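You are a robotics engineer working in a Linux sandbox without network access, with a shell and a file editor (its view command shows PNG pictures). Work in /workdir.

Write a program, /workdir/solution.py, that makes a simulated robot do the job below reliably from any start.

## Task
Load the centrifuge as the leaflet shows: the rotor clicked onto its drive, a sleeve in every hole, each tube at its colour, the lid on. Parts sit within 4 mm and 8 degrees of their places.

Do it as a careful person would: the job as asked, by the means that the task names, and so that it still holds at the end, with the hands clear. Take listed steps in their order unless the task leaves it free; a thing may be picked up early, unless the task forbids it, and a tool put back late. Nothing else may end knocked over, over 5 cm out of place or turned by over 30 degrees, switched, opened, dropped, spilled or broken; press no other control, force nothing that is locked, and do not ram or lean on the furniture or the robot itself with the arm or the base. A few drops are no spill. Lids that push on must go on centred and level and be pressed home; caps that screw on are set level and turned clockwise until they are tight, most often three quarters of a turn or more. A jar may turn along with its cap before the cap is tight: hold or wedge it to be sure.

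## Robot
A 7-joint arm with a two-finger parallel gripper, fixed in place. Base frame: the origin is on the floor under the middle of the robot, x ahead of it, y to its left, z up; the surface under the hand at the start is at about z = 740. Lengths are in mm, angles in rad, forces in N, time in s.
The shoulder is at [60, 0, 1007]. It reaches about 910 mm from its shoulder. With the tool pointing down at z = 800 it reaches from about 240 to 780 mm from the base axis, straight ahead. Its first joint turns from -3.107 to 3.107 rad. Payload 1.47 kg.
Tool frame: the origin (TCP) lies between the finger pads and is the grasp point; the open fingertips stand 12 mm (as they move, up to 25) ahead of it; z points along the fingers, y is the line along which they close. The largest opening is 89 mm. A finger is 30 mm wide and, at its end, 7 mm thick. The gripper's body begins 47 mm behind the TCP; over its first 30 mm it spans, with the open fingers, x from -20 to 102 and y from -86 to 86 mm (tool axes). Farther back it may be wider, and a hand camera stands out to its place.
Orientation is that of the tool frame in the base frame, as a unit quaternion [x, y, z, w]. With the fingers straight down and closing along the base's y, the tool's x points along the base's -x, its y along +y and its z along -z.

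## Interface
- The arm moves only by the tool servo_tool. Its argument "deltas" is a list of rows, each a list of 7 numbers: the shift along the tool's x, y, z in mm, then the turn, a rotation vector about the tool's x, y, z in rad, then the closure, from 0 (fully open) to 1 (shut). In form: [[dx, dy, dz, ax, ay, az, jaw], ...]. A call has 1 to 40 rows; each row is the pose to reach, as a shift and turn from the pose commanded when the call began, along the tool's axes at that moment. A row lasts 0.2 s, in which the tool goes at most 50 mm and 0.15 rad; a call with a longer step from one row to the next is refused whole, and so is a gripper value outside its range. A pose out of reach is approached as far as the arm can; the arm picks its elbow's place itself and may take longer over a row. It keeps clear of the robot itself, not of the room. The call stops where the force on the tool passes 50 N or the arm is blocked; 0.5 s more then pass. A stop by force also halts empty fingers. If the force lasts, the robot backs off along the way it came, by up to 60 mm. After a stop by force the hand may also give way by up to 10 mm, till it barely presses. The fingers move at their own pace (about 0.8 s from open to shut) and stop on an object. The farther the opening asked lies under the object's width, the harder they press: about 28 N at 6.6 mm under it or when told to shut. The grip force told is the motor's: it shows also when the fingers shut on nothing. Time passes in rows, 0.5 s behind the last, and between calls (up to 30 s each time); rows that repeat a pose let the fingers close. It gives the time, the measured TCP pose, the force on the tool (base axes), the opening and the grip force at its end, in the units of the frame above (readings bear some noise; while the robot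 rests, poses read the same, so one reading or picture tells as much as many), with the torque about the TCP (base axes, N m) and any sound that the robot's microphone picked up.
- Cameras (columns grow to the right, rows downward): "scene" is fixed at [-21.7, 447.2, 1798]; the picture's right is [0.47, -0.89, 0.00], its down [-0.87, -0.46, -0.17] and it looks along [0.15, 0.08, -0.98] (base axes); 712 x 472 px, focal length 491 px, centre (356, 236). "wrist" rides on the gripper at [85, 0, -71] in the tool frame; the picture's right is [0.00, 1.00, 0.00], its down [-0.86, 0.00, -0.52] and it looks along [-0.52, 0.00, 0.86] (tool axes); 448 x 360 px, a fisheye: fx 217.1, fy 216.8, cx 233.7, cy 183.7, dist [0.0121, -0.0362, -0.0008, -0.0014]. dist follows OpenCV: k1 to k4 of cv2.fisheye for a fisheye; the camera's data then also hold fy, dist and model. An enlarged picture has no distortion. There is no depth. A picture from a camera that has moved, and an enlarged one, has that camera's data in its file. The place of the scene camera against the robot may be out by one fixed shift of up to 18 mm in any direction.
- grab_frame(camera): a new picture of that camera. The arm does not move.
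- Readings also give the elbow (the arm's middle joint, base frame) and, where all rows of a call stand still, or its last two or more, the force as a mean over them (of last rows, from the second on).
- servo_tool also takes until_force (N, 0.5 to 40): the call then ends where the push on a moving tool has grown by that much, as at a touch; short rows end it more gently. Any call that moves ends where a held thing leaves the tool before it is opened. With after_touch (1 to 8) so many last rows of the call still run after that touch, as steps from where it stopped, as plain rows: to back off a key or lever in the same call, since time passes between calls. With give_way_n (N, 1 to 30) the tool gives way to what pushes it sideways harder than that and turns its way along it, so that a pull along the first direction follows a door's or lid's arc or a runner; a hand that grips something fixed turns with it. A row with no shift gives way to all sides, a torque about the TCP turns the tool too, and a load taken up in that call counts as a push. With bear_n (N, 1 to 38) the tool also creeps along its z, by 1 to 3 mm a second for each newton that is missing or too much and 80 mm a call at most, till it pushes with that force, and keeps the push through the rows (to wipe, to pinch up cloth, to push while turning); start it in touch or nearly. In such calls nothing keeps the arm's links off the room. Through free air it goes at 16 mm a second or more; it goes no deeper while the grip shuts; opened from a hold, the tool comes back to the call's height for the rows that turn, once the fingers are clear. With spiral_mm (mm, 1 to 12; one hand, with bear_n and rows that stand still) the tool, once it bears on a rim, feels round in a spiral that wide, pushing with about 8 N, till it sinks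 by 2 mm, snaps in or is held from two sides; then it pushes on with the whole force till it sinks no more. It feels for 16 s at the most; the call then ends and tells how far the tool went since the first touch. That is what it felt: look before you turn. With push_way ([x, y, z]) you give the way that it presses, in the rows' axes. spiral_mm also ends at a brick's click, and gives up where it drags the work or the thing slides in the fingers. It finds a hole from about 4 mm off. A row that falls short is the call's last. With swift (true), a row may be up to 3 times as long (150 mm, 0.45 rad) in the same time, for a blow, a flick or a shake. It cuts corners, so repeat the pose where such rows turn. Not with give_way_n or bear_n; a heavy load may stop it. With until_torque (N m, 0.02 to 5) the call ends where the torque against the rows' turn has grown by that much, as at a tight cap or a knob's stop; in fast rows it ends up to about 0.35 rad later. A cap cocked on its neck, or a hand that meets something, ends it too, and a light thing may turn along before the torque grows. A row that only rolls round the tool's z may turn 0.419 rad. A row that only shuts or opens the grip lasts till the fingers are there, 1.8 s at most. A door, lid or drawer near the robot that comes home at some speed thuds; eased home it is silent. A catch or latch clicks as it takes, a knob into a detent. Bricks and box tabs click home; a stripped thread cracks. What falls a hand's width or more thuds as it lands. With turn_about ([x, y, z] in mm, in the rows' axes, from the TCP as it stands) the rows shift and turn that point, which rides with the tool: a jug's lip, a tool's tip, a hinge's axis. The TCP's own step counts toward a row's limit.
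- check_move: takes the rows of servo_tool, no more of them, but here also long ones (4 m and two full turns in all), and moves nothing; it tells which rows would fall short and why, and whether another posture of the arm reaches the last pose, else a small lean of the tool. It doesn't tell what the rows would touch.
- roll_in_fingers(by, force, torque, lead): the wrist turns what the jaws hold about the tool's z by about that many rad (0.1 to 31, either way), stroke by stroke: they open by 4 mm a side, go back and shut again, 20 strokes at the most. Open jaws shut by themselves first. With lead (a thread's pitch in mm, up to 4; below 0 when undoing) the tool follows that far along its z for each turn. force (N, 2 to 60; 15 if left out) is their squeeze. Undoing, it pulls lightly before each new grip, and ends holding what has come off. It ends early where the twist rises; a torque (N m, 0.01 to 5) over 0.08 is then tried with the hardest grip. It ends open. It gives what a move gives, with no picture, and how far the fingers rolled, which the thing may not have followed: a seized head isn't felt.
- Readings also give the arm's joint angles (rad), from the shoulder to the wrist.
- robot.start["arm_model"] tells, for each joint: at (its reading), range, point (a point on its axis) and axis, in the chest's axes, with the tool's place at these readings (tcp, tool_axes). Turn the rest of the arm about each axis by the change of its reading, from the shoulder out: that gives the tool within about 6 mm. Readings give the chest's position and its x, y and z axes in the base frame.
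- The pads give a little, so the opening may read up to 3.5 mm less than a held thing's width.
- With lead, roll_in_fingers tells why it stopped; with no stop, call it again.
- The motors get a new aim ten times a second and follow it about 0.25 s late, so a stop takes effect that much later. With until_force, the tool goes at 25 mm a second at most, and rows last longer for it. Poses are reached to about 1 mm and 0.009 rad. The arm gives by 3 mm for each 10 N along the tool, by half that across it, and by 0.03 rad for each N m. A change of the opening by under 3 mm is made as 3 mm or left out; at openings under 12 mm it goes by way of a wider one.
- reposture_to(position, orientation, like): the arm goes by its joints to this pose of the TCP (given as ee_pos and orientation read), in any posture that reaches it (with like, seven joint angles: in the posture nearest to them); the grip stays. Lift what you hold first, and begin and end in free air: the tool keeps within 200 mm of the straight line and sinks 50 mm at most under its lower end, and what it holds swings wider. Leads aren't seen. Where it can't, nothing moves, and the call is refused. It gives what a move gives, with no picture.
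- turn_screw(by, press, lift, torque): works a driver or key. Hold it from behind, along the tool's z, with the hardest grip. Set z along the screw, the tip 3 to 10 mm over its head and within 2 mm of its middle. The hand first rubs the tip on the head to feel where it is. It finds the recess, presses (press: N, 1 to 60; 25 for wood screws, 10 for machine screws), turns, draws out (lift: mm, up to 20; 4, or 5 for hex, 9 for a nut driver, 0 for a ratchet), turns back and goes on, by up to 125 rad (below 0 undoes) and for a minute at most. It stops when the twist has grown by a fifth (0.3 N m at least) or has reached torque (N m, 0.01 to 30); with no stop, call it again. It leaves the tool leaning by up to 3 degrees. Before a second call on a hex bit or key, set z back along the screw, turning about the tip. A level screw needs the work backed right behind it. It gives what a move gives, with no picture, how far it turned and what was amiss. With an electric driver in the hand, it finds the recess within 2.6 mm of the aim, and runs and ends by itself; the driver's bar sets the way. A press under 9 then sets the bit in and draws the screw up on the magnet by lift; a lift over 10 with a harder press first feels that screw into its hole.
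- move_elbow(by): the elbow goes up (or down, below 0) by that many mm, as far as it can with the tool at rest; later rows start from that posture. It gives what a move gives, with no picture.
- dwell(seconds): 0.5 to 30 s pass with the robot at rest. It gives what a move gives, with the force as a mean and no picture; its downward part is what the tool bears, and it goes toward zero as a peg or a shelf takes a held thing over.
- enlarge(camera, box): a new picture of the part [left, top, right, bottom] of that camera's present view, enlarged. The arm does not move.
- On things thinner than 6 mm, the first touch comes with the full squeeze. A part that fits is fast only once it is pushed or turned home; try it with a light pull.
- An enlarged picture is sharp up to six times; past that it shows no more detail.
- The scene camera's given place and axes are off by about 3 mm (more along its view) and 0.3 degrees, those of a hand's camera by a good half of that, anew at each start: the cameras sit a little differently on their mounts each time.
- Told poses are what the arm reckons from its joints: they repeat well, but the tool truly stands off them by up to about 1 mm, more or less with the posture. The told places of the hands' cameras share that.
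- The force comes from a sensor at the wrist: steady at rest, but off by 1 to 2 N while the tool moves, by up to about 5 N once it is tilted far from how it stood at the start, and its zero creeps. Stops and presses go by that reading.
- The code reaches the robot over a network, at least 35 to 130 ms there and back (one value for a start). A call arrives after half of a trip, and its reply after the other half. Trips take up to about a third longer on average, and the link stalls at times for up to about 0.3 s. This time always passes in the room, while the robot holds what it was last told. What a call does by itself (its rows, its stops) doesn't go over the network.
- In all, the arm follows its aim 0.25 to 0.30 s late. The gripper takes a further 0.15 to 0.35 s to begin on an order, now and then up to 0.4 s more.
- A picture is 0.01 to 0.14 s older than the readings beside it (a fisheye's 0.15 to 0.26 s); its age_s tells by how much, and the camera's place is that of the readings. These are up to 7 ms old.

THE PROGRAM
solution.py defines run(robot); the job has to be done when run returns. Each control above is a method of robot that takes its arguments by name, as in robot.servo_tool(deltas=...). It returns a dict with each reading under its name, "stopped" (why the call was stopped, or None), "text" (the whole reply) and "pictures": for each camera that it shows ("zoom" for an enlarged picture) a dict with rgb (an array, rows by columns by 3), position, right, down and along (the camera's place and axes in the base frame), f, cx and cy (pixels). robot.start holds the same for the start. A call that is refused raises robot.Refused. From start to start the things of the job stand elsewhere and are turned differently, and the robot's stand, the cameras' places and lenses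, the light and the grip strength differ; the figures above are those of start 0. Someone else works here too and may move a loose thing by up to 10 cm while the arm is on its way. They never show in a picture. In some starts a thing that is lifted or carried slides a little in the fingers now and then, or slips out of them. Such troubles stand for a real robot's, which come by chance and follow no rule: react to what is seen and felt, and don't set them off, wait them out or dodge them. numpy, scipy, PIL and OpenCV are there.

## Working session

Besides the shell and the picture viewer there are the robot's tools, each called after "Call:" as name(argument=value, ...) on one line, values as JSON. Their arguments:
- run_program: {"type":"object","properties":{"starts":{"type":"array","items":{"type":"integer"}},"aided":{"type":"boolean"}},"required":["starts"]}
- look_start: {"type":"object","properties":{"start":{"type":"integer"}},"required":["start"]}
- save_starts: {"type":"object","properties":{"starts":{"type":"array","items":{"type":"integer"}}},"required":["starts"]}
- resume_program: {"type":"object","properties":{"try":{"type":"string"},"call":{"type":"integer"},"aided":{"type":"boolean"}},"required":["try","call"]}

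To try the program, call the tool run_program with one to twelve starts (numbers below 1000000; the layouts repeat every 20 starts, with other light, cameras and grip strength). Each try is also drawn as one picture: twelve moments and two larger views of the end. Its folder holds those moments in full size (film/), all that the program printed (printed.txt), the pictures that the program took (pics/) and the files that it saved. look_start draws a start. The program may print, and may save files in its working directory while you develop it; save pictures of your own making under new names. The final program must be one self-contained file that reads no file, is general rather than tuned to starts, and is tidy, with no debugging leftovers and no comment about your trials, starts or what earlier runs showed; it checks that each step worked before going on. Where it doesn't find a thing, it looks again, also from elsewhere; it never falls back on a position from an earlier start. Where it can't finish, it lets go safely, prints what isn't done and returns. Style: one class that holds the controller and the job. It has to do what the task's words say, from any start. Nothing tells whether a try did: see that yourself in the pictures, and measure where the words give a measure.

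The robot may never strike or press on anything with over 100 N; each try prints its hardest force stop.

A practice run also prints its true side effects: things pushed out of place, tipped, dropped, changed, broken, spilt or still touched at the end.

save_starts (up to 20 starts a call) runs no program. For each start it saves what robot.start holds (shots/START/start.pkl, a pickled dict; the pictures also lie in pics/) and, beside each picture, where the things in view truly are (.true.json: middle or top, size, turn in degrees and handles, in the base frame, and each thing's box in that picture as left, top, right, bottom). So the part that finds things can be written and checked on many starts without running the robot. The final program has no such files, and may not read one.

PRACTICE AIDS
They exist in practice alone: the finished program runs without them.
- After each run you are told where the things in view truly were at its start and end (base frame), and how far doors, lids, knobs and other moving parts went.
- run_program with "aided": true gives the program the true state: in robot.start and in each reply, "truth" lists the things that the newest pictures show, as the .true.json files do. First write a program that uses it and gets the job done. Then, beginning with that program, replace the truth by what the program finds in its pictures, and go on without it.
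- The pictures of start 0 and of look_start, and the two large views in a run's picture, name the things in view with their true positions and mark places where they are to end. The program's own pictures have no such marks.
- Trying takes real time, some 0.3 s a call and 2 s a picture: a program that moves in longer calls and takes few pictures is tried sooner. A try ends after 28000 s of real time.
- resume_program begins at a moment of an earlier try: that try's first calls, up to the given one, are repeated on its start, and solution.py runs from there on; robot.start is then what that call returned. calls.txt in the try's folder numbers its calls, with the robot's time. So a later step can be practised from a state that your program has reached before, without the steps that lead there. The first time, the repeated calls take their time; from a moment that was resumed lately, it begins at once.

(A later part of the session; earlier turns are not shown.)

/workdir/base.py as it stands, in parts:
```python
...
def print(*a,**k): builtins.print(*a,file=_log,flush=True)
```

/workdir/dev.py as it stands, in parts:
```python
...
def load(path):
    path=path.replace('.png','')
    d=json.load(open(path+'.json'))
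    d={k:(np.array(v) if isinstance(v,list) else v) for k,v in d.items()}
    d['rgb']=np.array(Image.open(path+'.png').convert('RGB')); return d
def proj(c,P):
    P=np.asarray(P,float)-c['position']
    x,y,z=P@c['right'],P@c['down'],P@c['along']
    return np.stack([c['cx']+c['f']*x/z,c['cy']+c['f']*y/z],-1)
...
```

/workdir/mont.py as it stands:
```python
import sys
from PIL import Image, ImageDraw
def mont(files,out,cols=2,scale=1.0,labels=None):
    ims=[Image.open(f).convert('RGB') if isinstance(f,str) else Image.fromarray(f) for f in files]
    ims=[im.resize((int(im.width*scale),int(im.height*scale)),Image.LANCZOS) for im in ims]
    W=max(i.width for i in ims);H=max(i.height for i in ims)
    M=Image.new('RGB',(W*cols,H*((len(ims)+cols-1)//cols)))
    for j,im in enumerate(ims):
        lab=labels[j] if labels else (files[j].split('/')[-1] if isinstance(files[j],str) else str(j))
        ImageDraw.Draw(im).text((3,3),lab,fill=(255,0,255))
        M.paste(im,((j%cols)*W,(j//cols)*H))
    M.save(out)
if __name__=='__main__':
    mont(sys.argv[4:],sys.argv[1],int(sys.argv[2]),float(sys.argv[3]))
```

```bash
cd /workdir; d=$(ls -d runs/* | tail -1); cut -c1-190 $d/log.txt | grep -v '^repost' | tail -n +7; python3 mont.py tmp/a.png 4 0.9 $d/pics/*zoom.png
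```

```text
go [508.1 273.2 863.9] err [ 0.3 -1.   0.1] [ 0.003  0.005 -0.002] F [-0.9, 1.5, 0.1] w 44.9  t 123.5
   T centrifuge lid [545.0, 294.0, 777.0] -89.0 0 [740.0, 814.0]
go [532.7 287.1 822.6] err [ 0.2  0.1 -0.1] [ 0.003 -0.001 -0.001] F [-1.4, 1.9, 0.4] w 44.9  t 126.3
width 0 25.7 27.8 [-1.5, 1.8, 0.8]
go [532.7 287.1 982.6] err [-0.4  0.9 -0.1] [ 0.001 -0.002 -0.002] F [-1.4, 1.9, -1.3] w 25.7  t 130.4
   >> mean force: [-1.54, 1.62, -0.96] | wrist_torque: [-0.25, -0.15, -0.19]
   T centrifuge lid [544.0, 295.0, 937.0] -89.0 0 [900.0, 974.0]
go [432.7  68.1 982.6] err [-1.2  0.5  0.3] [-0.004  0.002  0.005] F [-1.2, 1.9, -1.0] w 25.7  t 132.9
go [432.7  68.1 947.6] err [-0.1 -0.9 -0.4] [-0.002 -0.005 -0.005] F [-1.4, 2.0, -1.1] w 25.7  t 134.1
   T centrifuge lid [445.0, 75.0, 902.0] -89.0 0 [864.0, 939.0]
go [432.7  68.1 917.6] err [-0.   0.1 12.4] [-0.002  0.    -0.003] F [-1.7, 1.0, -1.2] w 25.7 stopped in row 8: the force on the tool changed by t 136.7
   >> wrist_torque: [-0.29, -0.11, -0.19]
   T centrifuge lid [445.0, 76.0, 885.0] -89.0 0 [847.0, 922.0]
go [432.7  68.2 915. ] err [ 0.2 -0.5 12.4] [-0.001  0.013 -0.003] F [-1.6, 1.9, -1.2] w 25.7 stopped in row 8: the force on the tool changed by t 138.9
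   >> wrist_torque: [-0.24, -0.19, -0.21]
   T centrifuge lid [446.0, 76.0, 882.0] -89.0 0 [845.0, 919.0]
width 45 45.2 0.0 [-1.3, 1.7, 0.2]
go [407.8  54.6 968.9] err [ 0.3 -0.1 -0.9] [-0.006  0.003  0.002] F [-1.4, 2.0, 0.2] w 45.2  t 142.2
   T centrifuge lid [445.0, 76.0, 882.0] -89.0 0 [845.0, 919.0]
```

View /workdir/tmp/a.png

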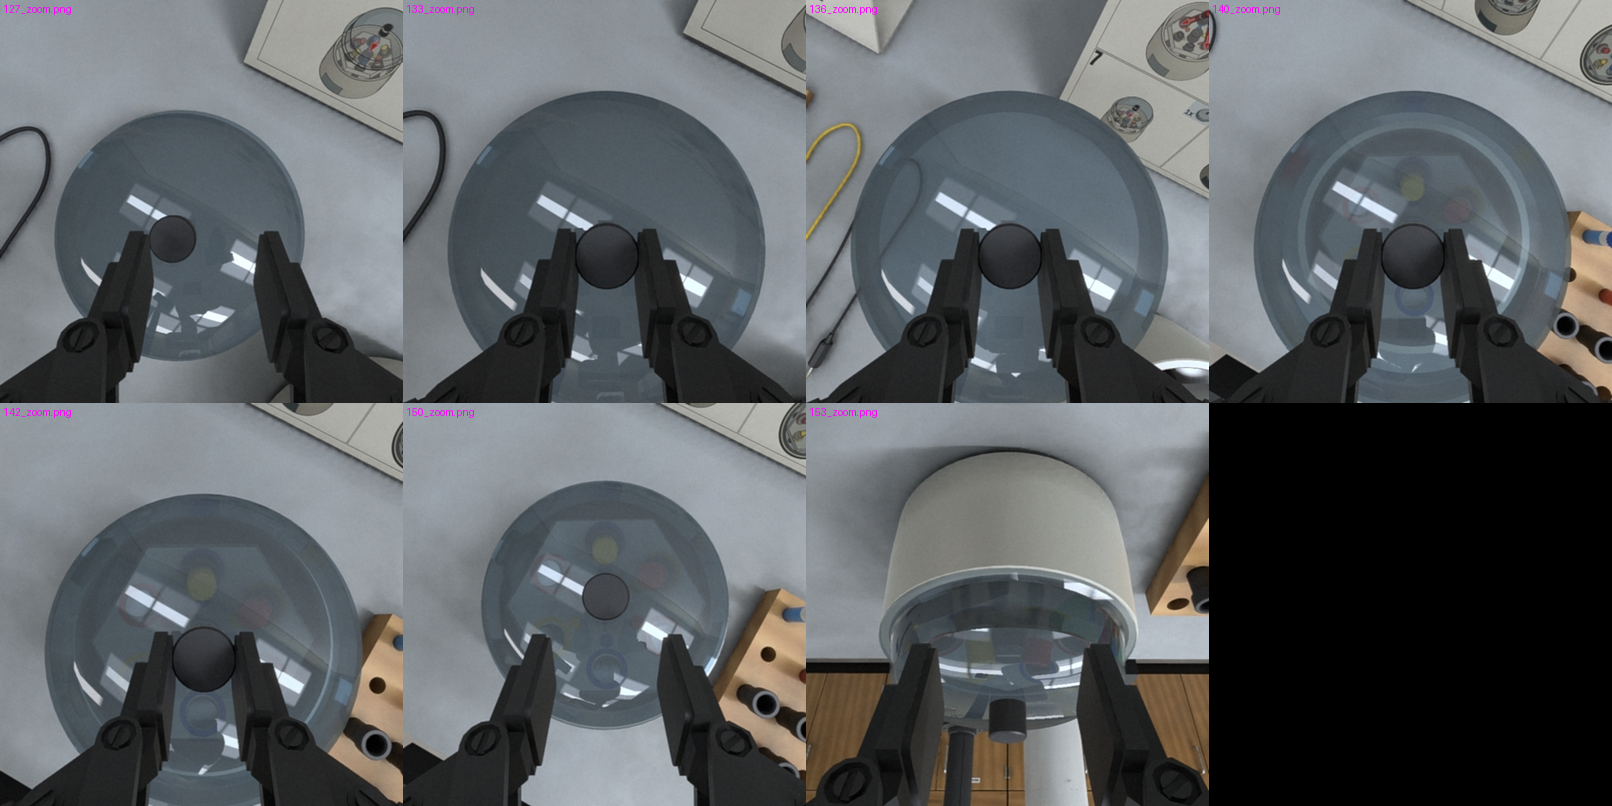

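```bash
cd /workdir
cat > tmp/fit3.py <<'E'
import sys; sys.path.insert(0,'/workdir')
from dev import *
np.set_printoptions(suppress=True,precision=1)
c=load('runs/007_start13/pics/106_zoom')
w=load('runs/004_start13/pics/008_zoom')
l=load('runs/008_start13/pics/131_zoom')
# rectify onto the plane x_tool=+15
def rect(c,p,R,x=15):
    ys,zs=np.meshgrid(np.arange(-60,60,0.2),np.arange(35,-65,-0.2))
    P=p+np.stack([np.full_like(ys,x),ys,zs],-1)@R.T
    uv=(proj(c,P)-0.5).astype(np.float32)
    im=cv2.remap(c['rgb'],uv[...,0],uv[...,1],cv2.INTER_CUBIC)
    im=(255*(im/255.)**0.5).astype(np.uint8)
    for y in range(-60,60,10): im[::3,(y+60)*5]=(0,255,0)
    for z in range(-60,35,10): im[(35-z)*5,::3]=(0,255,0) if z else (255,0,0)
    return im
def tool(path):
    c=load(path); al=c['along']; r=c['right']; d=c['down']
    z=0.8557*al-0.5175*d; x=np.cross(r,z); R=np.c_[x,r,z]
    return c['position']-R@[85,0,-71],R
p,R=tool('runs/004_start13/pics/007_wrist'); a=rect(w,p,R)
p,R=tool('runs/004_start13/pics/012_wrist'); b=rect(load('runs/004_start13/pics/013_zoom'),p,R)
mont([a,b],'tmp/a.png',2,1.2)
E
python3 tmp/fit3.py
```

```text
(no output)
```

View /workdir/tmp/a.png

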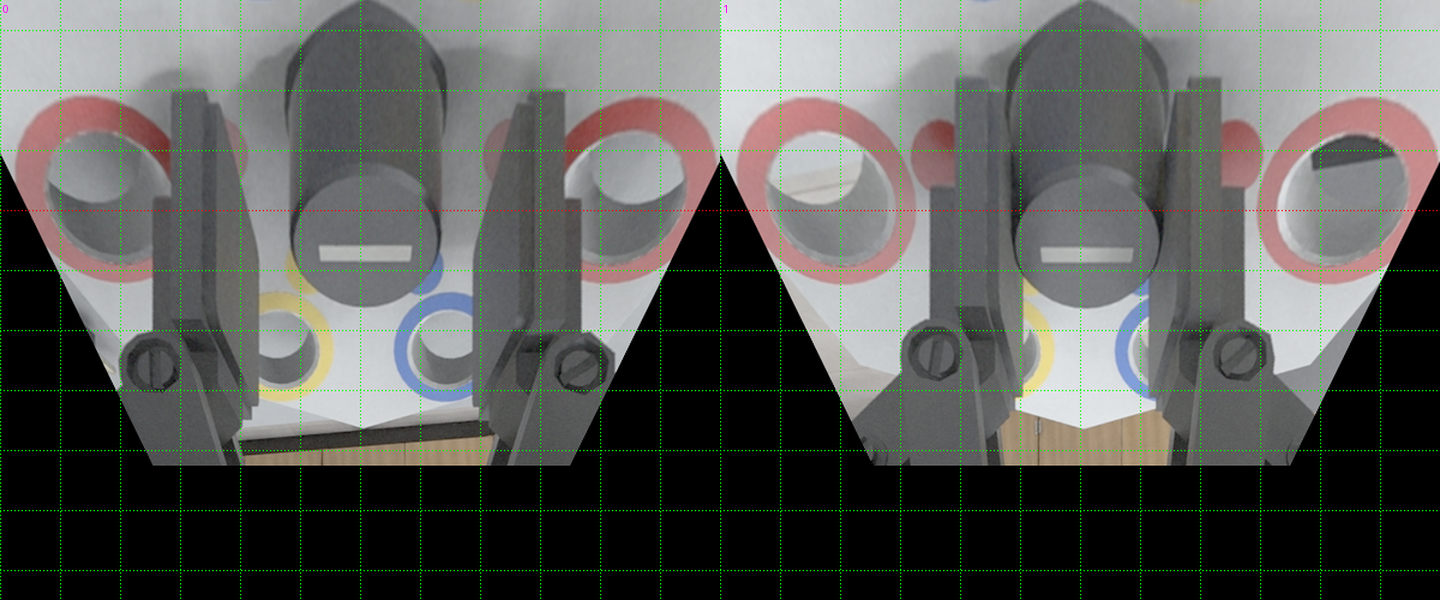

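```bash
mkdir -p /workdir/src; cd /workdir; cat > src/10_head.py <<'E'
"""Load a bench centrifuge: the rotor, six sleeves, six tubes by colour, the lid.

Things are found by fitting their known outlines to edges in enlarged wrist pictures.
Lengths are in mm, angles in rad, forces in N, all in the base frame unless noted.
"""
import cv2
import numpy as np
from scipy.spatial.transform import Rotation

UP = np.array([0.0, 0.0, 1.0])
TABLE = 740.0
COLOURS = ("red", "yellow", "blue")                      # in the leaflet's order
HUES = {"red": (-2.0, 15.0), "yellow": (51.0, 13.0), "blue": (220.0, 20.0)}

BOWL_TOP, BOWL_INNER, BOWL_OUTER = TABLE + 112.0, 90.0, 96.0
KEY_TOP, KEY_HALF = TABLE + 90.0, (6.0, 2.7)             # the flat end of the drive
HUB_TOP, HUB_RADIUS = TABLE + 75.0, 12.0

# The rotor and the lid are measured from the top of their knobs.
ROTOR_HEIGHT, ROTOR_KNOB, ROTOR_RADIUS, ROTOR_SEATED = 42.0, 15.0, 82.0, TABLE + 117.0
HOLE_CIRCLE, HOLE_BELOW, HOLE_TILT, RING_RADII = 50.0, 9.0, np.radians(25.0), (12.2, 16.0)
LID_HEIGHT, LID_KNOB, LID_RADIUS, LID_FLANGE, LID_SEATED = 74.0, 13.0, 95.0, 65.0, TABLE + 179.0

# Rods (sleeves and tubes) have a wider head; their axis runs from the top to the foot.
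# "mouth" and "seat": how far over the rotor's face the foot enters and the top ends.
SLEEVE = dict(length=62.0, head=13.0, head_length=12.0, body=11.0, bore=8.5, round=False,
              standing=TABLE + 64.0, mouth=0.0, seat=12.0, cover=13.5)
TUBE = dict(length=82.0, head=9.0, head_length=16.0, body=7.7, bore=0.0, round=True,
            standing=TABLE + 86.0, mouth=12.0, seat=34.5, cover=17.0)

FINGER_TIP, FINGER_HALF_WIDTH, FULL_OPENING = 25.0, 15.0, 89.0
CAMERA_PLACE = np.array([85.0, 0.0, -71.0])              # tool frame


# ---------------------------------------------------------------- geometry

def unit(v):
    v = np.asarray(v, float)
    return v / np.maximum(np.linalg.norm(v, axis=-1, keepdims=True), 1e-9)


def dot(a, b):
    return np.sum(a * b, axis=-1, keepdims=True)


def across(v, axis):
    """The part of v that is square to a unit axis."""
    return v - dot(v, axis) * axis


def heading(angle):
    angle = np.asarray(angle, float)
    return np.stack([np.cos(angle), np.sin(angle), np.zeros_like(angle)], -1)


def bearing(v):
    return np.arctan2(v[..., 1], v[..., 0])


def apart(a, b):
    """Distance seen from above."""
    return np.linalg.norm((a - b)[..., :2], axis=-1)


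def turn(vector):
    vector = np.asarray(vector, float)
    return Rotation.from_rotvec(vector.reshape(-1, 3)).as_matrix().reshape(vector.shape + (3,))


def turn_vector(matrix):
    return Rotation.from_matrix(matrix).as_rotvec()


def turn_between(a, b):
    """The least rotation that takes the unit vector a to b."""
    return turn(unit(np.cross(a, b)) * np.arccos(np.clip(a @ b, -1, 1)))


def frame(z, x):
    """Axes with this z, and x as near to the given one as it can be."""
    z = unit(z)
    x = unit(across(x, z))
    return np.stack(np.broadcast_arrays(x, np.cross(z, x), z), -1)


def lattice(*axes):
    return np.stack(np.meshgrid(*axes, indexing="ij"), -1).reshape(-1, len(axes))


def shape_of(kind):
    return SLEEVE if kind == "sleeve" else TUBE


def hole_frame(knob, yaw, index):
    """A rotor hole: its middle in the face, and axes whose z points into it."""
    out = heading(yaw + index * np.pi / 3)
    into = out * np.sin(HOLE_TILT) - UP * np.cos(HOLE_TILT)
    return knob + out * HOLE_CIRCLE - UP * HOLE_BELOW, frame(into, out)


E
cat > src/20_vision.py <<'E'
# ---------------------------------------------------------------- pictures

def project(view, points):
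    d = points - view["position"]
    scale = view["f"] / np.maximum(d @ view["along"], 1.0)
    return np.stack([view["cx"] + scale * (d @ view["right"]),
                     view["cy"] + scale * (d @ view["down"])], -1)


def sample(image, pixels):
    grid = (pixels.reshape(-1, pixels.shape[-2], 2) - 0.5).astype(np.float32)
    values = cv2.remap(image, grid, None, cv2.INTER_LINEAR, borderMode=cv2.BORDER_REPLICATE)
    return values.reshape(pixels.shape[:-1] + image.shape[2:])


def develop(picture, hidden=()):
    """Add to a picture the maps that the finders use; hidden lists convex things in the way."""
    view = dict(picture)
    rgb = cv2.GaussianBlur(np.asarray(picture["rgb"], np.float32), (0, 0), 0.7)
    high, low = rgb.max(2), rgb.min(2)
    grey = (high - low < 0.22 * high) & (high > 70) & (high < 250)
    white = np.median(rgb[grey], axis=0) if grey.mean() > 0.03 else np.full(3, 140.0)
    rgb = (rgb * white.mean() / white / 255).astype(np.float32)
    hue, saturation, value = cv2.split(cv2.cvtColor(rgb, cv2.COLOR_RGB2HSV))
    vivid = np.clip((saturation - 0.25) / 0.2, 0, 1) * np.clip((value - 0.08) / 0.08, 0, 1)
    for name, (middle, width) in HUES.items():
        view[name] = vivid * np.clip((width + 3 - np.abs((hue - middle + 180) % 360 - 180)) / 6, 0, 1)
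    view.update(colour=rgb, bright=rgb.mean(2), dark=-rgb.mean(2), chroma=value * saturation,
                grey=white.mean() / 255)
    free = np.zeros(hue.shape, np.uint8)
    free[3:-3, 3:-3] = 1
    for corners in hidden:
        cv2.fillConvexPoly(free, cv2.convexHull(project(view, corners).astype(np.int32)), 0)
    view["free"] = free.astype(np.float32)
    return view


# An outline is (points, tangents, outward, seen), each for a batch of poses.

def arc(centre, u, v, radius, angles, outward=1.0, seen=True):
    cos, sin = np.cos(angles)[:, None], np.sin(angles)[:, None]
    u, v = u[..., None, :], v[..., None, :]
    points = centre[:, None] + radius * (cos * u + sin * v)
    if np.isscalar(outward):
        outward = outward * (cos * u + sin * v)
    return stroke(points, cos * v - sin * u, outward, seen)


def circle(centre, axes, radius, count, outward=1.0, seen=True):
    angles = np.linspace(0, 2 * np.pi, count, endpoint=False)
    return arc(centre, axes[..., 0], axes[..., 1], radius, angles, outward, seen)


def stroke(points, tangents, outward, seen=True):
    return (points, np.broadcast_to(tangents, points.shape), np.broadcast_to(outward, points.shape),
            np.broadcast_to(seen, points.shape[:-1]))


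def join(pieces):
    return tuple(np.concatenate(part, 1) for part in zip(*pieces))


def rod_outline(shape, top, axis, eye, sunk=0.0):
    """A sleeve or tube; the last `sunk` mm of it stand in a hole."""
    axis = np.broadcast_to(axis, top.shape)
    height, side = dot(eye - top, axis), across(eye - top, axis)
    u = unit(side)
    v = np.cross(axis, u)
    half = np.linspace(-1.25, 1.25, 14)
    length, body = shape["length"], shape["body"]
    faces_eye = height < -0.12 * np.linalg.norm(side, axis=-1, keepdims=True)
    pieces = [arc(top, u * np.sign(height), v, shape["head"], half, -axis[:, None])]
    if shape["bore"]:
        pieces.append(circle(top, np.stack([u, v], -1), shape["bore"], 20, seen=faces_eye))
    else:
        pieces.append(arc(top, u, v, shape["head"], half, seen=faces_eye))
    if not sunk and shape["round"]:
        centre = top + (length - body) * axis
        pieces.append(arc(centre, unit(across(axis, unit(centre - eye))), v, body, half))
    elif not sunk:
        pieces.append(arc(top + (length - 1) * axis, u * np.sign(length - height), v, body, half, axis[:, None]))
    below_head = len(pieces) - (not sunk)
    flanks = [(body, np.linspace(shape["head_length"] + 4, length - max(sunk, 8.0), 12)),
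              (shape["head"], np.linspace(1.5, shape["head_length"] - 1.5, 4))]
    for radius, steps in flanks:
        lean = np.minimum(radius / np.linalg.norm(side, axis=-1, keepdims=True), 1.0)
        for sign in (-1, 1):
            out = (lean * u + sign * np.sqrt(1 - lean ** 2) * v)[:, None]
            pieces.append(stroke(top[:, None] + steps[:, None] * axis[:, None] + radius * out, axis[:, None], out))
    points, tangents, outward, seen = join(pieces)
    first = sum(piece[0].shape[1] for piece in pieces[:below_head])
    lower, seen = points[:, first:], seen.copy()
    depth = dot(lower - top[:, None], axis[:, None])
    for level in (0.0, shape["head_length"]):
        share = (depth - level) / np.maximum(depth - height[:, None], 1e-6)
        miss = np.linalg.norm(across(lower + share * (eye - lower) - top[:, None], axis[:, None]), axis=-1)
        seen[:, first:] &= (miss > shape["head"] + 0.3) | (share[..., 0] <= 0) | (share[..., 0] >= 1)
    return points, tangents, outward, seen


def rotor_outline(knob, axes, inner=range(6)):
    """The coloured rings; inner lists the holes whose ring shows its inner edge too."""
    pieces = []
    for index in range(6):
        middle, hole = hole_frame(np.zeros(3), 0.0, index)
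        centre = knob + axes @ middle
        pieces.append(circle(centre, axes @ hole, RING_RADII[1], 24))
        if index in inner:
            pieces.append(circle(centre, axes @ hole, RING_RADII[0], 16, outward=-1.0))
    return join(pieces)


def lid_outline(knob, axes):
    return join([circle(knob - LID_FLANGE * axes[..., 2], axes, LID_RADIUS, 90),
                 circle(knob, axes, LID_KNOB, 30)])


def bowl_outline(middle):
    return join([circle(middle, np.eye(3), BOWL_OUTER, 90), circle(middle, np.eye(3), BOWL_INNER, 90, outward=-1.0)])


def key_outline(top, axes):
    pieces = []
    for along, other in ((0, 1), (1, 0)):
        steps = np.linspace(-0.8, 0.8, round(3 * KEY_HALF[along]))[:, None] * KEY_HALF[along]
        for sign in (-1, 1):
            tangent, out = axes[:, None, :, along], sign * axes[:, None, :, other]
            pieces.append(stroke(top[:, None] + steps * tangent + KEY_HALF[other] * out, tangent, out))
    return join(pieces)


def flatten(view, outline):
    """An outline in the picture: pixels, outward normals and which of them can be seen."""
    points, tangents, outward, seen = outline
    pixels = project(view, points)
    normals = unit(project(view, points + 0.1 * tangents) - pixels)[..., ::-1] * [1, -1]
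    normals = normals * np.sign(dot(project(view, points + 0.1 * outward) - pixels, normals))
    return pixels, normals, seen & (sample(view["free"], pixels) > 0.99)


def contrast(inside, outside, image):
    """A one-channel map is higher inside a thing; a colour picture only differs there."""
    return inside - outside if image.ndim == 2 else np.linalg.norm(inside - outside, axis=-1) / 1.5


def search(view, channel, outline, poses, blur):
    """Of these poses, the one whose outline lies on the most edges."""
    image = cv2.GaussianBlur(view[channel], (0, 0), blur)
    pixels, normals, seen = flatten(view, outline(poses))
    step = contrast(sample(image, pixels - blur * normals), sample(image, pixels + blur * normals), image)
    return poses[np.argmax((np.tanh(step / 0.08) * seen).sum(1) / (seen.sum(1) + 0.2 * seen.shape[1]))]


def fit(view, channel, outline, guess, spread, reach=6.0):
    """Fit an outline to the edges near it, held to the guess by its spread.

    Returns the pose and, for each point, whether it lies on an edge and whether it is in view.
    """
    image = view[channel]
    guess, spread = np.array(guess, float), np.array(spread, float)
    pose, nudge = guess.copy(), 0.01 * np.minimum(spread, 1.0)
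    for reach in np.maximum(reach * 0.62 ** np.arange(6), 2.0):
        pixels, normals, seen = flatten(view, outline(np.vstack([pose, pose + np.diag(nudge)])))
        slope = dot(pixels[1:] - pixels[0], normals[0])[..., 0].T / nudge
        offsets = np.arange(-reach - 1, reach + 1.01, 0.25)
        profile = sample(image, pixels[0, :, None] + offsets[:, None] * normals[0, :, None])
        step, offsets = contrast(profile[:, :-6], profile[:, 6:], image), offsets[3:-3]
        peaks = np.zeros(step.shape, bool)
        peaks[:, 1:-1] = (step[:, 1:-1] >= step[:, :-2]) & (step[:, 1:-1] > step[:, 2:])
        merit = peaks * np.tanh(step / 0.05) * np.exp(-0.5 * (offsets / reach) ** 2)
        best = np.clip(merit.argmax(1), 1, len(offsets) - 2)
        before, top, after = (step[np.arange(len(best)), best + k] for k in (-1, 0, 1))
        shift = offsets[best] + 0.125 * np.clip((after - before) / (2 * top - before - after + 1e-9), -1, 1)
        found = seen[0] & (merit.max(1) > 0) & (top > 0.012)
        change = np.zeros(len(pose))
        for _ in range(5):
            weight = found * np.tanh(np.abs(top) / 0.04) / (1 + ((shift - slope @ change) / (0.25 * reach)) ** 2)
            change = np.linalg.solve(slope.T @ (weight[:, None] * slope) + np.diag(spread ** -2),
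                                     slope.T @ (weight * shift) + (guess - pose) / spread ** 2)
        pose = pose + change
    return pose, found & (np.abs(shift - slope @ change) < 1.0), seen[0]


def support(on_edge, seen, least=0.3):
    """The share of an outline that lies on edges; at least so much of it counts as in view."""
    return on_edge.sum() / max(seen.sum(), least * len(seen))


E
cat > tmp/fit4.py <<'E'
import sys; sys.path.insert(0,'/workdir')
from dev import load,mont
exec(open('src/10_head.py').read()+open('src/20_vision.py').read())
np.set_printoptions(suppress=True,precision=2)
def show(view,outline,s=2,ok=None):
    im=cv2.resize(view['rgb'],None,fx=s,fy=s,interpolation=cv2.INTER_CUBIC)
    px,n,seen=flatten(view,outline)
    for i,(u,k) in enumerate(zip(px[0],seen[0])):
        if k: cv2.circle(im,(int(u[0]*s),int(u[1]*s)),1,(0,255,0) if ok is None or ok[i] else (255,0,255),-1)
    return im
L=lambda r,n:develop(load(f'runs/{r}_start13/pics/{n:03d}_zoom'))
ims=[]
# bowl: radii free, z fixed
for n in (20,23,27):
    v=L('003',n)
    def o(x): return join([circle(x[:,:3],np.eye(3),x[:,3,None,None],90),circle(x[:,:3],np.eye(3),x[:,4,None,None],90,outward=-1.)])
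    x,e,s=fit(v,'bright',o,[445,75,852,96,90],[3,3,.01 if n==20 else 3,3,3]); print('bowl',x,support(e,s))
for r,n,g in (('003',14,[575,291,814]),('003',16,[575,291,814]),('009',127,[545,294,814]),('009',150,[445,76,919])):
    v=L(r,n)
    def o(x): return join([circle(x[:,:3]-x[:,3:4]*UP,np.eye(3),95.,90),circle(x[:,:3],np.eye(3),13.,30)])
    x,e,s=fit(v,'dark',o,g+[65],[3,3,1,3]); print('lid',x,support(e,s))
    if n in(16,): ims.append(show(v,o(x[None]),2,e))
from dev import ray
vs=[L('003',n) for n in (21,24,28)]
for z in (824,827,830,833):
  for v in vs:
    o=lambda x:key_outline(x[:,:3],turn(x[:,3:]*UP))
    x=search(v,'colour',o,lattice(445+np.arange(-4,4.1,.5),75+np.arange(-4,4.1,.5),[z],[np.pi/2]),1.0)
    x,e,s=fit(v,'colour',o,x,[3,3,.01,.1],3); print('key',x,round(support(e,s),2),end=' ')
    if z==830 and v is vs[2]: ims.append(show(v,o(x[None]),2,e))
  print()
def tool(c,rp,ry):
    pass
for r,n,top,shape,ch in (('003',35,[304,-34,802],SLEEVE,'dark'),('006',40,[304,-34,802],SLEEVE,'dark'),('007',106,[497.6-10.6-.3,-99.9,826+140],TUBE,'colour'),('007',86,[535,-146,966],TUBE,'colour')):
    v=L(r,n); o=lambda x:rod_outline(shape,x[:,:3],unit(np.c_[x[:,3:5],-np.ones(len(x))]),v['position'])
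    x=search(v,ch,o,np.r_[top,0,0]+lattice(np.arange(-4,4.1,.5),np.arange(-4,4.1,.5),[0],[0],[0]),2)
    x,e,s=fit(v,ch,o,x,[3,3,3,.02,.02]); print('rod',x,support(e,s)); ims.append(show(v,o(x[None]),2,e))
mont(ims,'tmp/a.png',3,.75)
E
python3 tmp/fit4.py
```

```text
bowl [446.7   75.94 852.    96.7   90.45] 1.0
bowl [446.02  75.98 852.97  96.5   89.99] 0.9833333333333333
bowl [444.65  75.11 852.36  96.66  90.1 ] 0.9833333333333333
lid [575.47 291.09 815.73  62.87] 0.625
lid [573.76 291.13 815.32  64.35] 0.5583333333333333
lid [546.44 292.06 814.72  60.21] 0.7
lid [447.53  73.4  919.15  60.05] 0.7
key [446.53  76.09 824.     1.57] 0.85 key [446.14  77.12 824.     1.58] 0.79 key [446.52  79.39 824.     1.57] 0.85 
key [446.51  76.16 827.     1.57] 0.85 key [449.35  76.03 827.     1.57] 0.5 key [445.82  78.23 827.     1.57] 1.0 
key [446.5   76.19 830.     1.56] 0.85 key [447.93  76.13 830.     1.57] 0.85 key [445.12  76.47 830.     1.57] 1.0 
key [446.55  76.24 833.     1.56] 0.56 key [446.03  76.24 833.     1.57] 0.85 key [444.42  74.77 833.     1.57] 1.0 
rod [306.25 -33.75 802.92   0.02  -0.  ] 0.5789473684210527
rod [306.01 -36.7  803.35  -0.02  -0.  ] 0.5588235294117647
rod [ 484.38 -101.59  966.18    0.04   -0.  ] 0.6216216216216216
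rod [ 532.17 -148.38  964.28    0.05   -0.01] 0.6285714285714286
```

View /workdir/tmp/a.png

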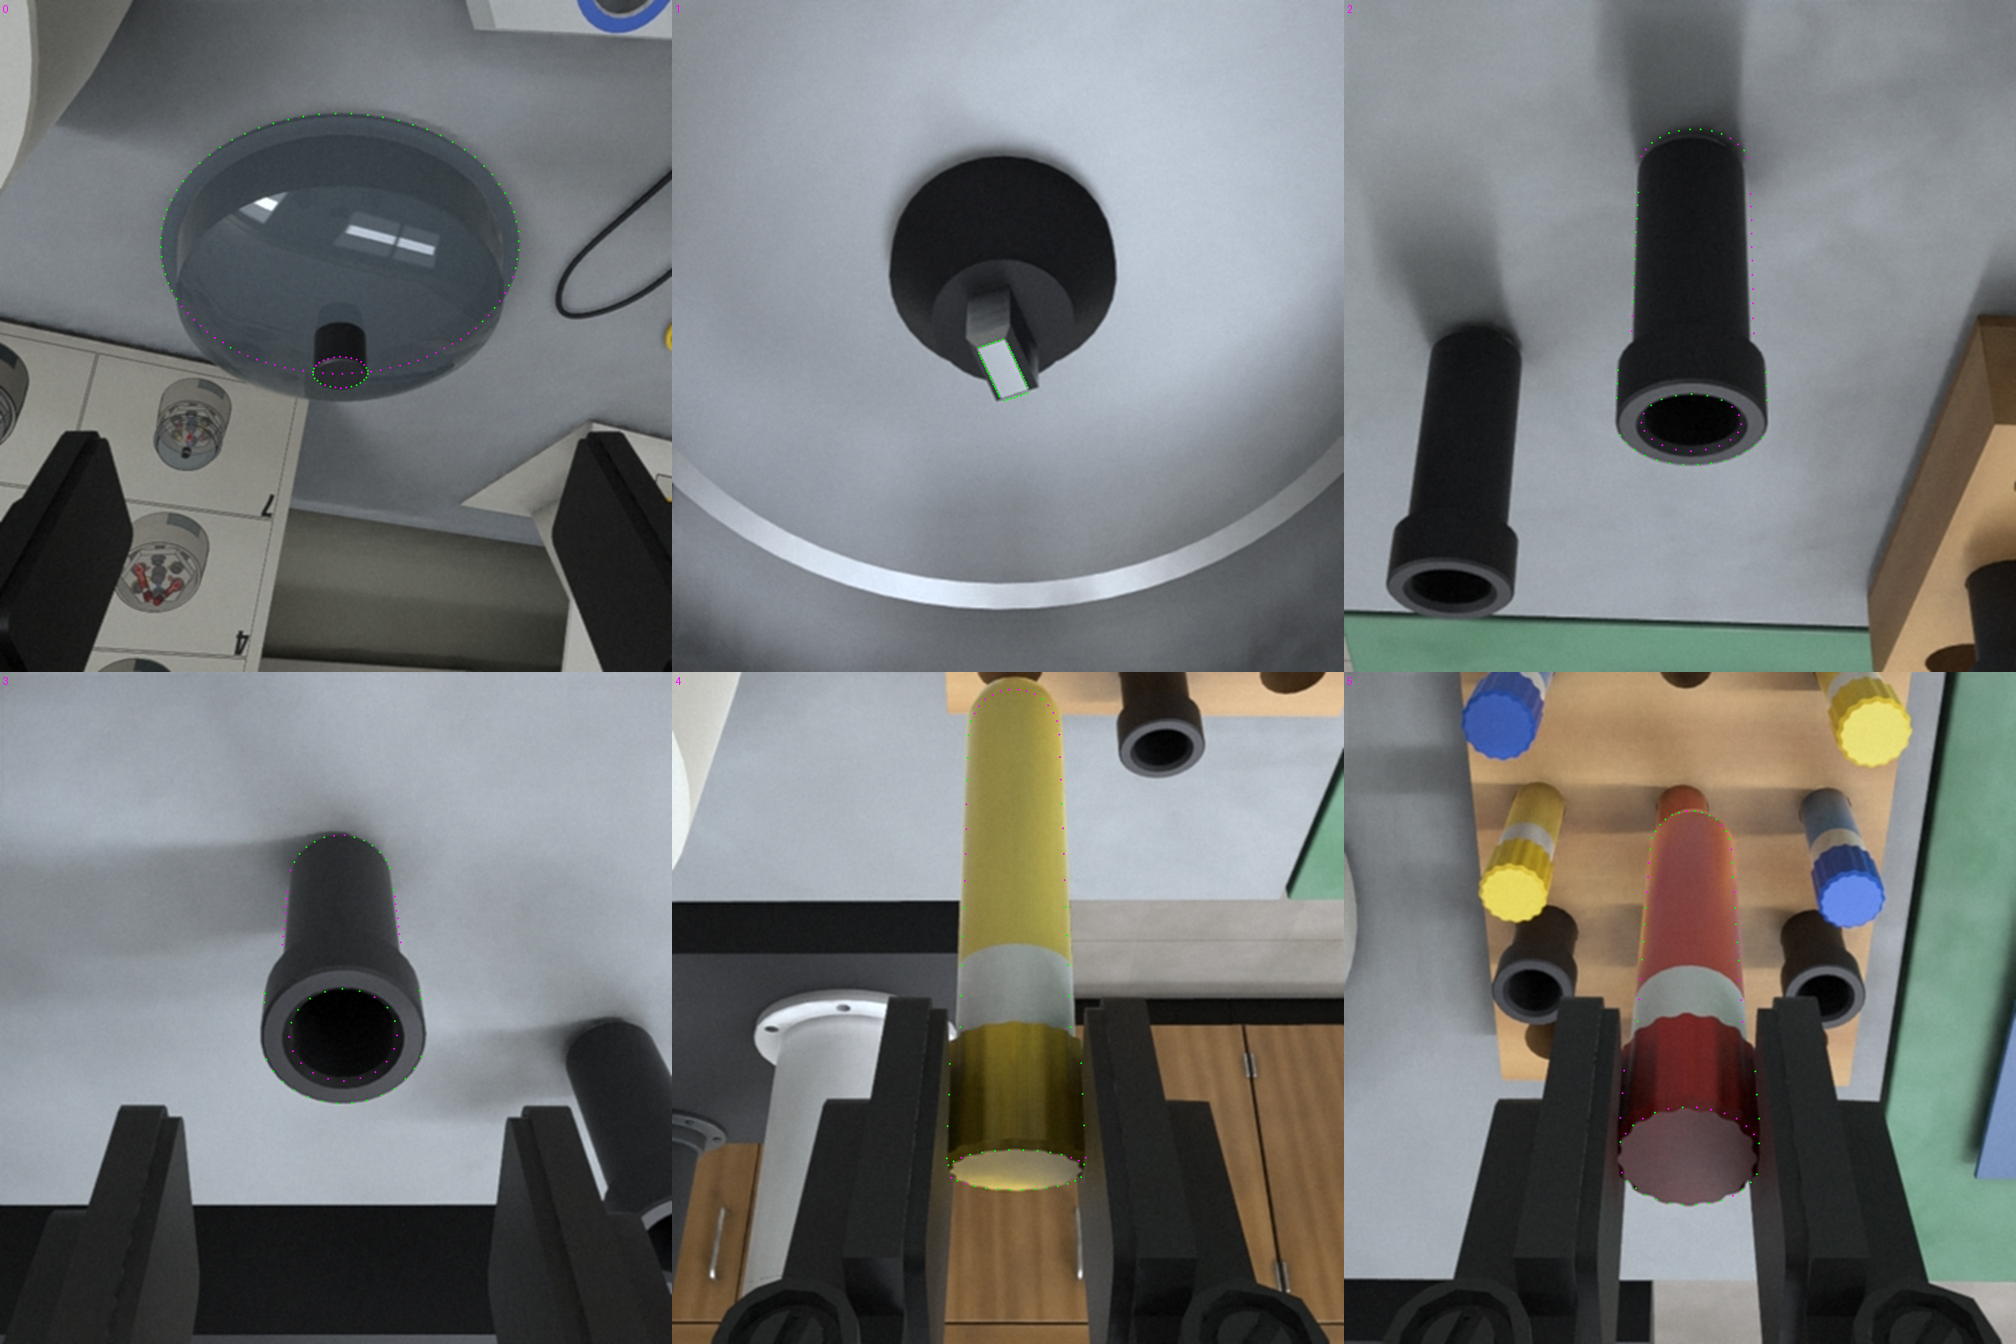

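```bash
cd /workdir; cat > vdev.py <<'E'
import sys; sys.path.insert(0,'/workdir')
from dev import load,mont
import glob,pickle,json
exec(open('/workdir/src/10_head.py').read()+open('/workdir/src/20_vision.py').read())
np.set_printoptions(suppress=True,precision=2,linewidth=200)
def show(view,outline,s=2,ok=None,im=None):
    if im is None: im=cv2.resize(view['rgb'],None,fx=s,fy=s,interpolation=cv2.INTER_CUBIC)
    px,n,seen=flatten(view,outline)
    for i,(u,k) in enumerate(zip(px[0],seen[0])):
        if k: cv2.circle(im,(int(u[0]*s),int(u[1]*s)),1,(0,255,0) if ok is None or ok[i] else (255,0,255),-1)
    return im
E
cat > tmp/fit5.py <<'E'
exec(open('/workdir/vdev.py').read())
L=lambda r,n:develop(load(f'runs/{r}_start13/pics/{n:03d}_zoom'))
def batch(f): return lambda X: tuple(np.concatenate(p,0) for p in zip(*[f(x) for x in X]))
half=np.linspace(-1.2,1.2,20)
for r,n,top in (('003',35,[306,-34,802]),('003',33,[305,-34,802]),('006',40,[305,-36,802]),('007',62,[260,-99,802]),('006',45,[305,-36,942]),('007',67,[260,-99,942])):
    v=L(r,n)
    def f(x):
        s=dict(SLEEVE,body=x[3],bore=x[4]); top=x[None,:3]; ax=-UP[None]
        u=unit(across(v['position']-top,ax)); w=np.cross(ax,u)
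        return join([rod_outline(s,top,ax,v['position'],sunk=8),arc(top+ax*(62-x[5]),u,w,x[3],half)])
    o=batch(f)
    x=search(v,'dark',lambda x:rod_outline(SLEEVE,x,-UP,v['position']),top+lattice(np.arange(-4,4.1,.5),np.arange(-4,4.1,.5),[0]),2)
    x,e,s=fit(v,'dark',o,np.r_[x,10.5,8.1,2],[3,3,3,1,1,2]); print('sleeve',x,round(support(e,s),2))
ims=[]
for r,n,top in (('007',106,[487,-101,966]),('007',86,[535,-148,966]),('007',81,[535,-148,826]),('007',81,[535,-102,826]),('003',30,[487,-145,826]),('003',30,[487,-99,826]),('003',30,[486,-191,826])):
    v=L(r,n)
    def f(x):
        s=dict(TUBE,body=x[3],head=8.75); top=x[None,:3]; ax=-UP[None]
        u=unit(across(v['position']-top,ax)); w=np.cross(ax,u)
        return join([rod_outline(s,top,ax,v['position'],sunk=0 if top[0,2]>900 else 28),arc(top+ax*x[4],u,w,8.75,half),arc(top+ax*x[5],u,w,x[3],half)])
    o=batch(f)
    x=search(v,'colour',lambda x:rod_outline(TUBE,x,-UP,v['position'],sunk=28),top+lattice(np.arange(-4,4.1,.5),np.arange(-4,4.1,.5),[0]),2)
    x,e,s=fit(v,'colour',o,np.r_[x,7.5,15,25],[3,3,3,1,2,2],9); print('tube',x,round(support(e,s),2)); 
    if n!=30: ims.append(show(v,o(x[None]),2,e)[:,250:650])
mont(ims,'tmp/a.png',4,.8)
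E
python3 tmp/fit5.py
```

```text
sleeve [306.45 -33.51 802.99  10.45   7.98   3.28] 0.8
sleeve [304.05 -33.29 803.95  10.4    8.08   3.56] 0.87
sleeve [306.   -36.77 803.6   10.49   7.87   2.26] 0.86
sleeve [261.08 -99.97 801.51  10.54   8.32   1.26] 0.59
sleeve [305.45 -37.27 944.14  10.21   8.89   1.62] 0.68
sleeve [257.65 -99.36 941.81  10.62   7.69   1.71] 0.71
tube [ 486.61 -101.7   966.62    8.04   16.34   25.26] 0.6
tube [ 533.82 -148.58  965.35    8.29   16.77   28.75] 0.62
tube [ 532.37 -150.32  822.08    7.98   18.7    20.56] 0.62
tube [ 539.38 -104.72  829.52    7.84   14.72   26.53] 0.79
tube [ 486.28 -144.64  828.48    7.62   15.02   27.6 ] 0.91
tube [487.47 -98.74 828.15   8.05  15.06  26.73] 0.9
tube [ 485.53 -190.67  828.12    7.78   15.05   27.2 ] 0.91
```

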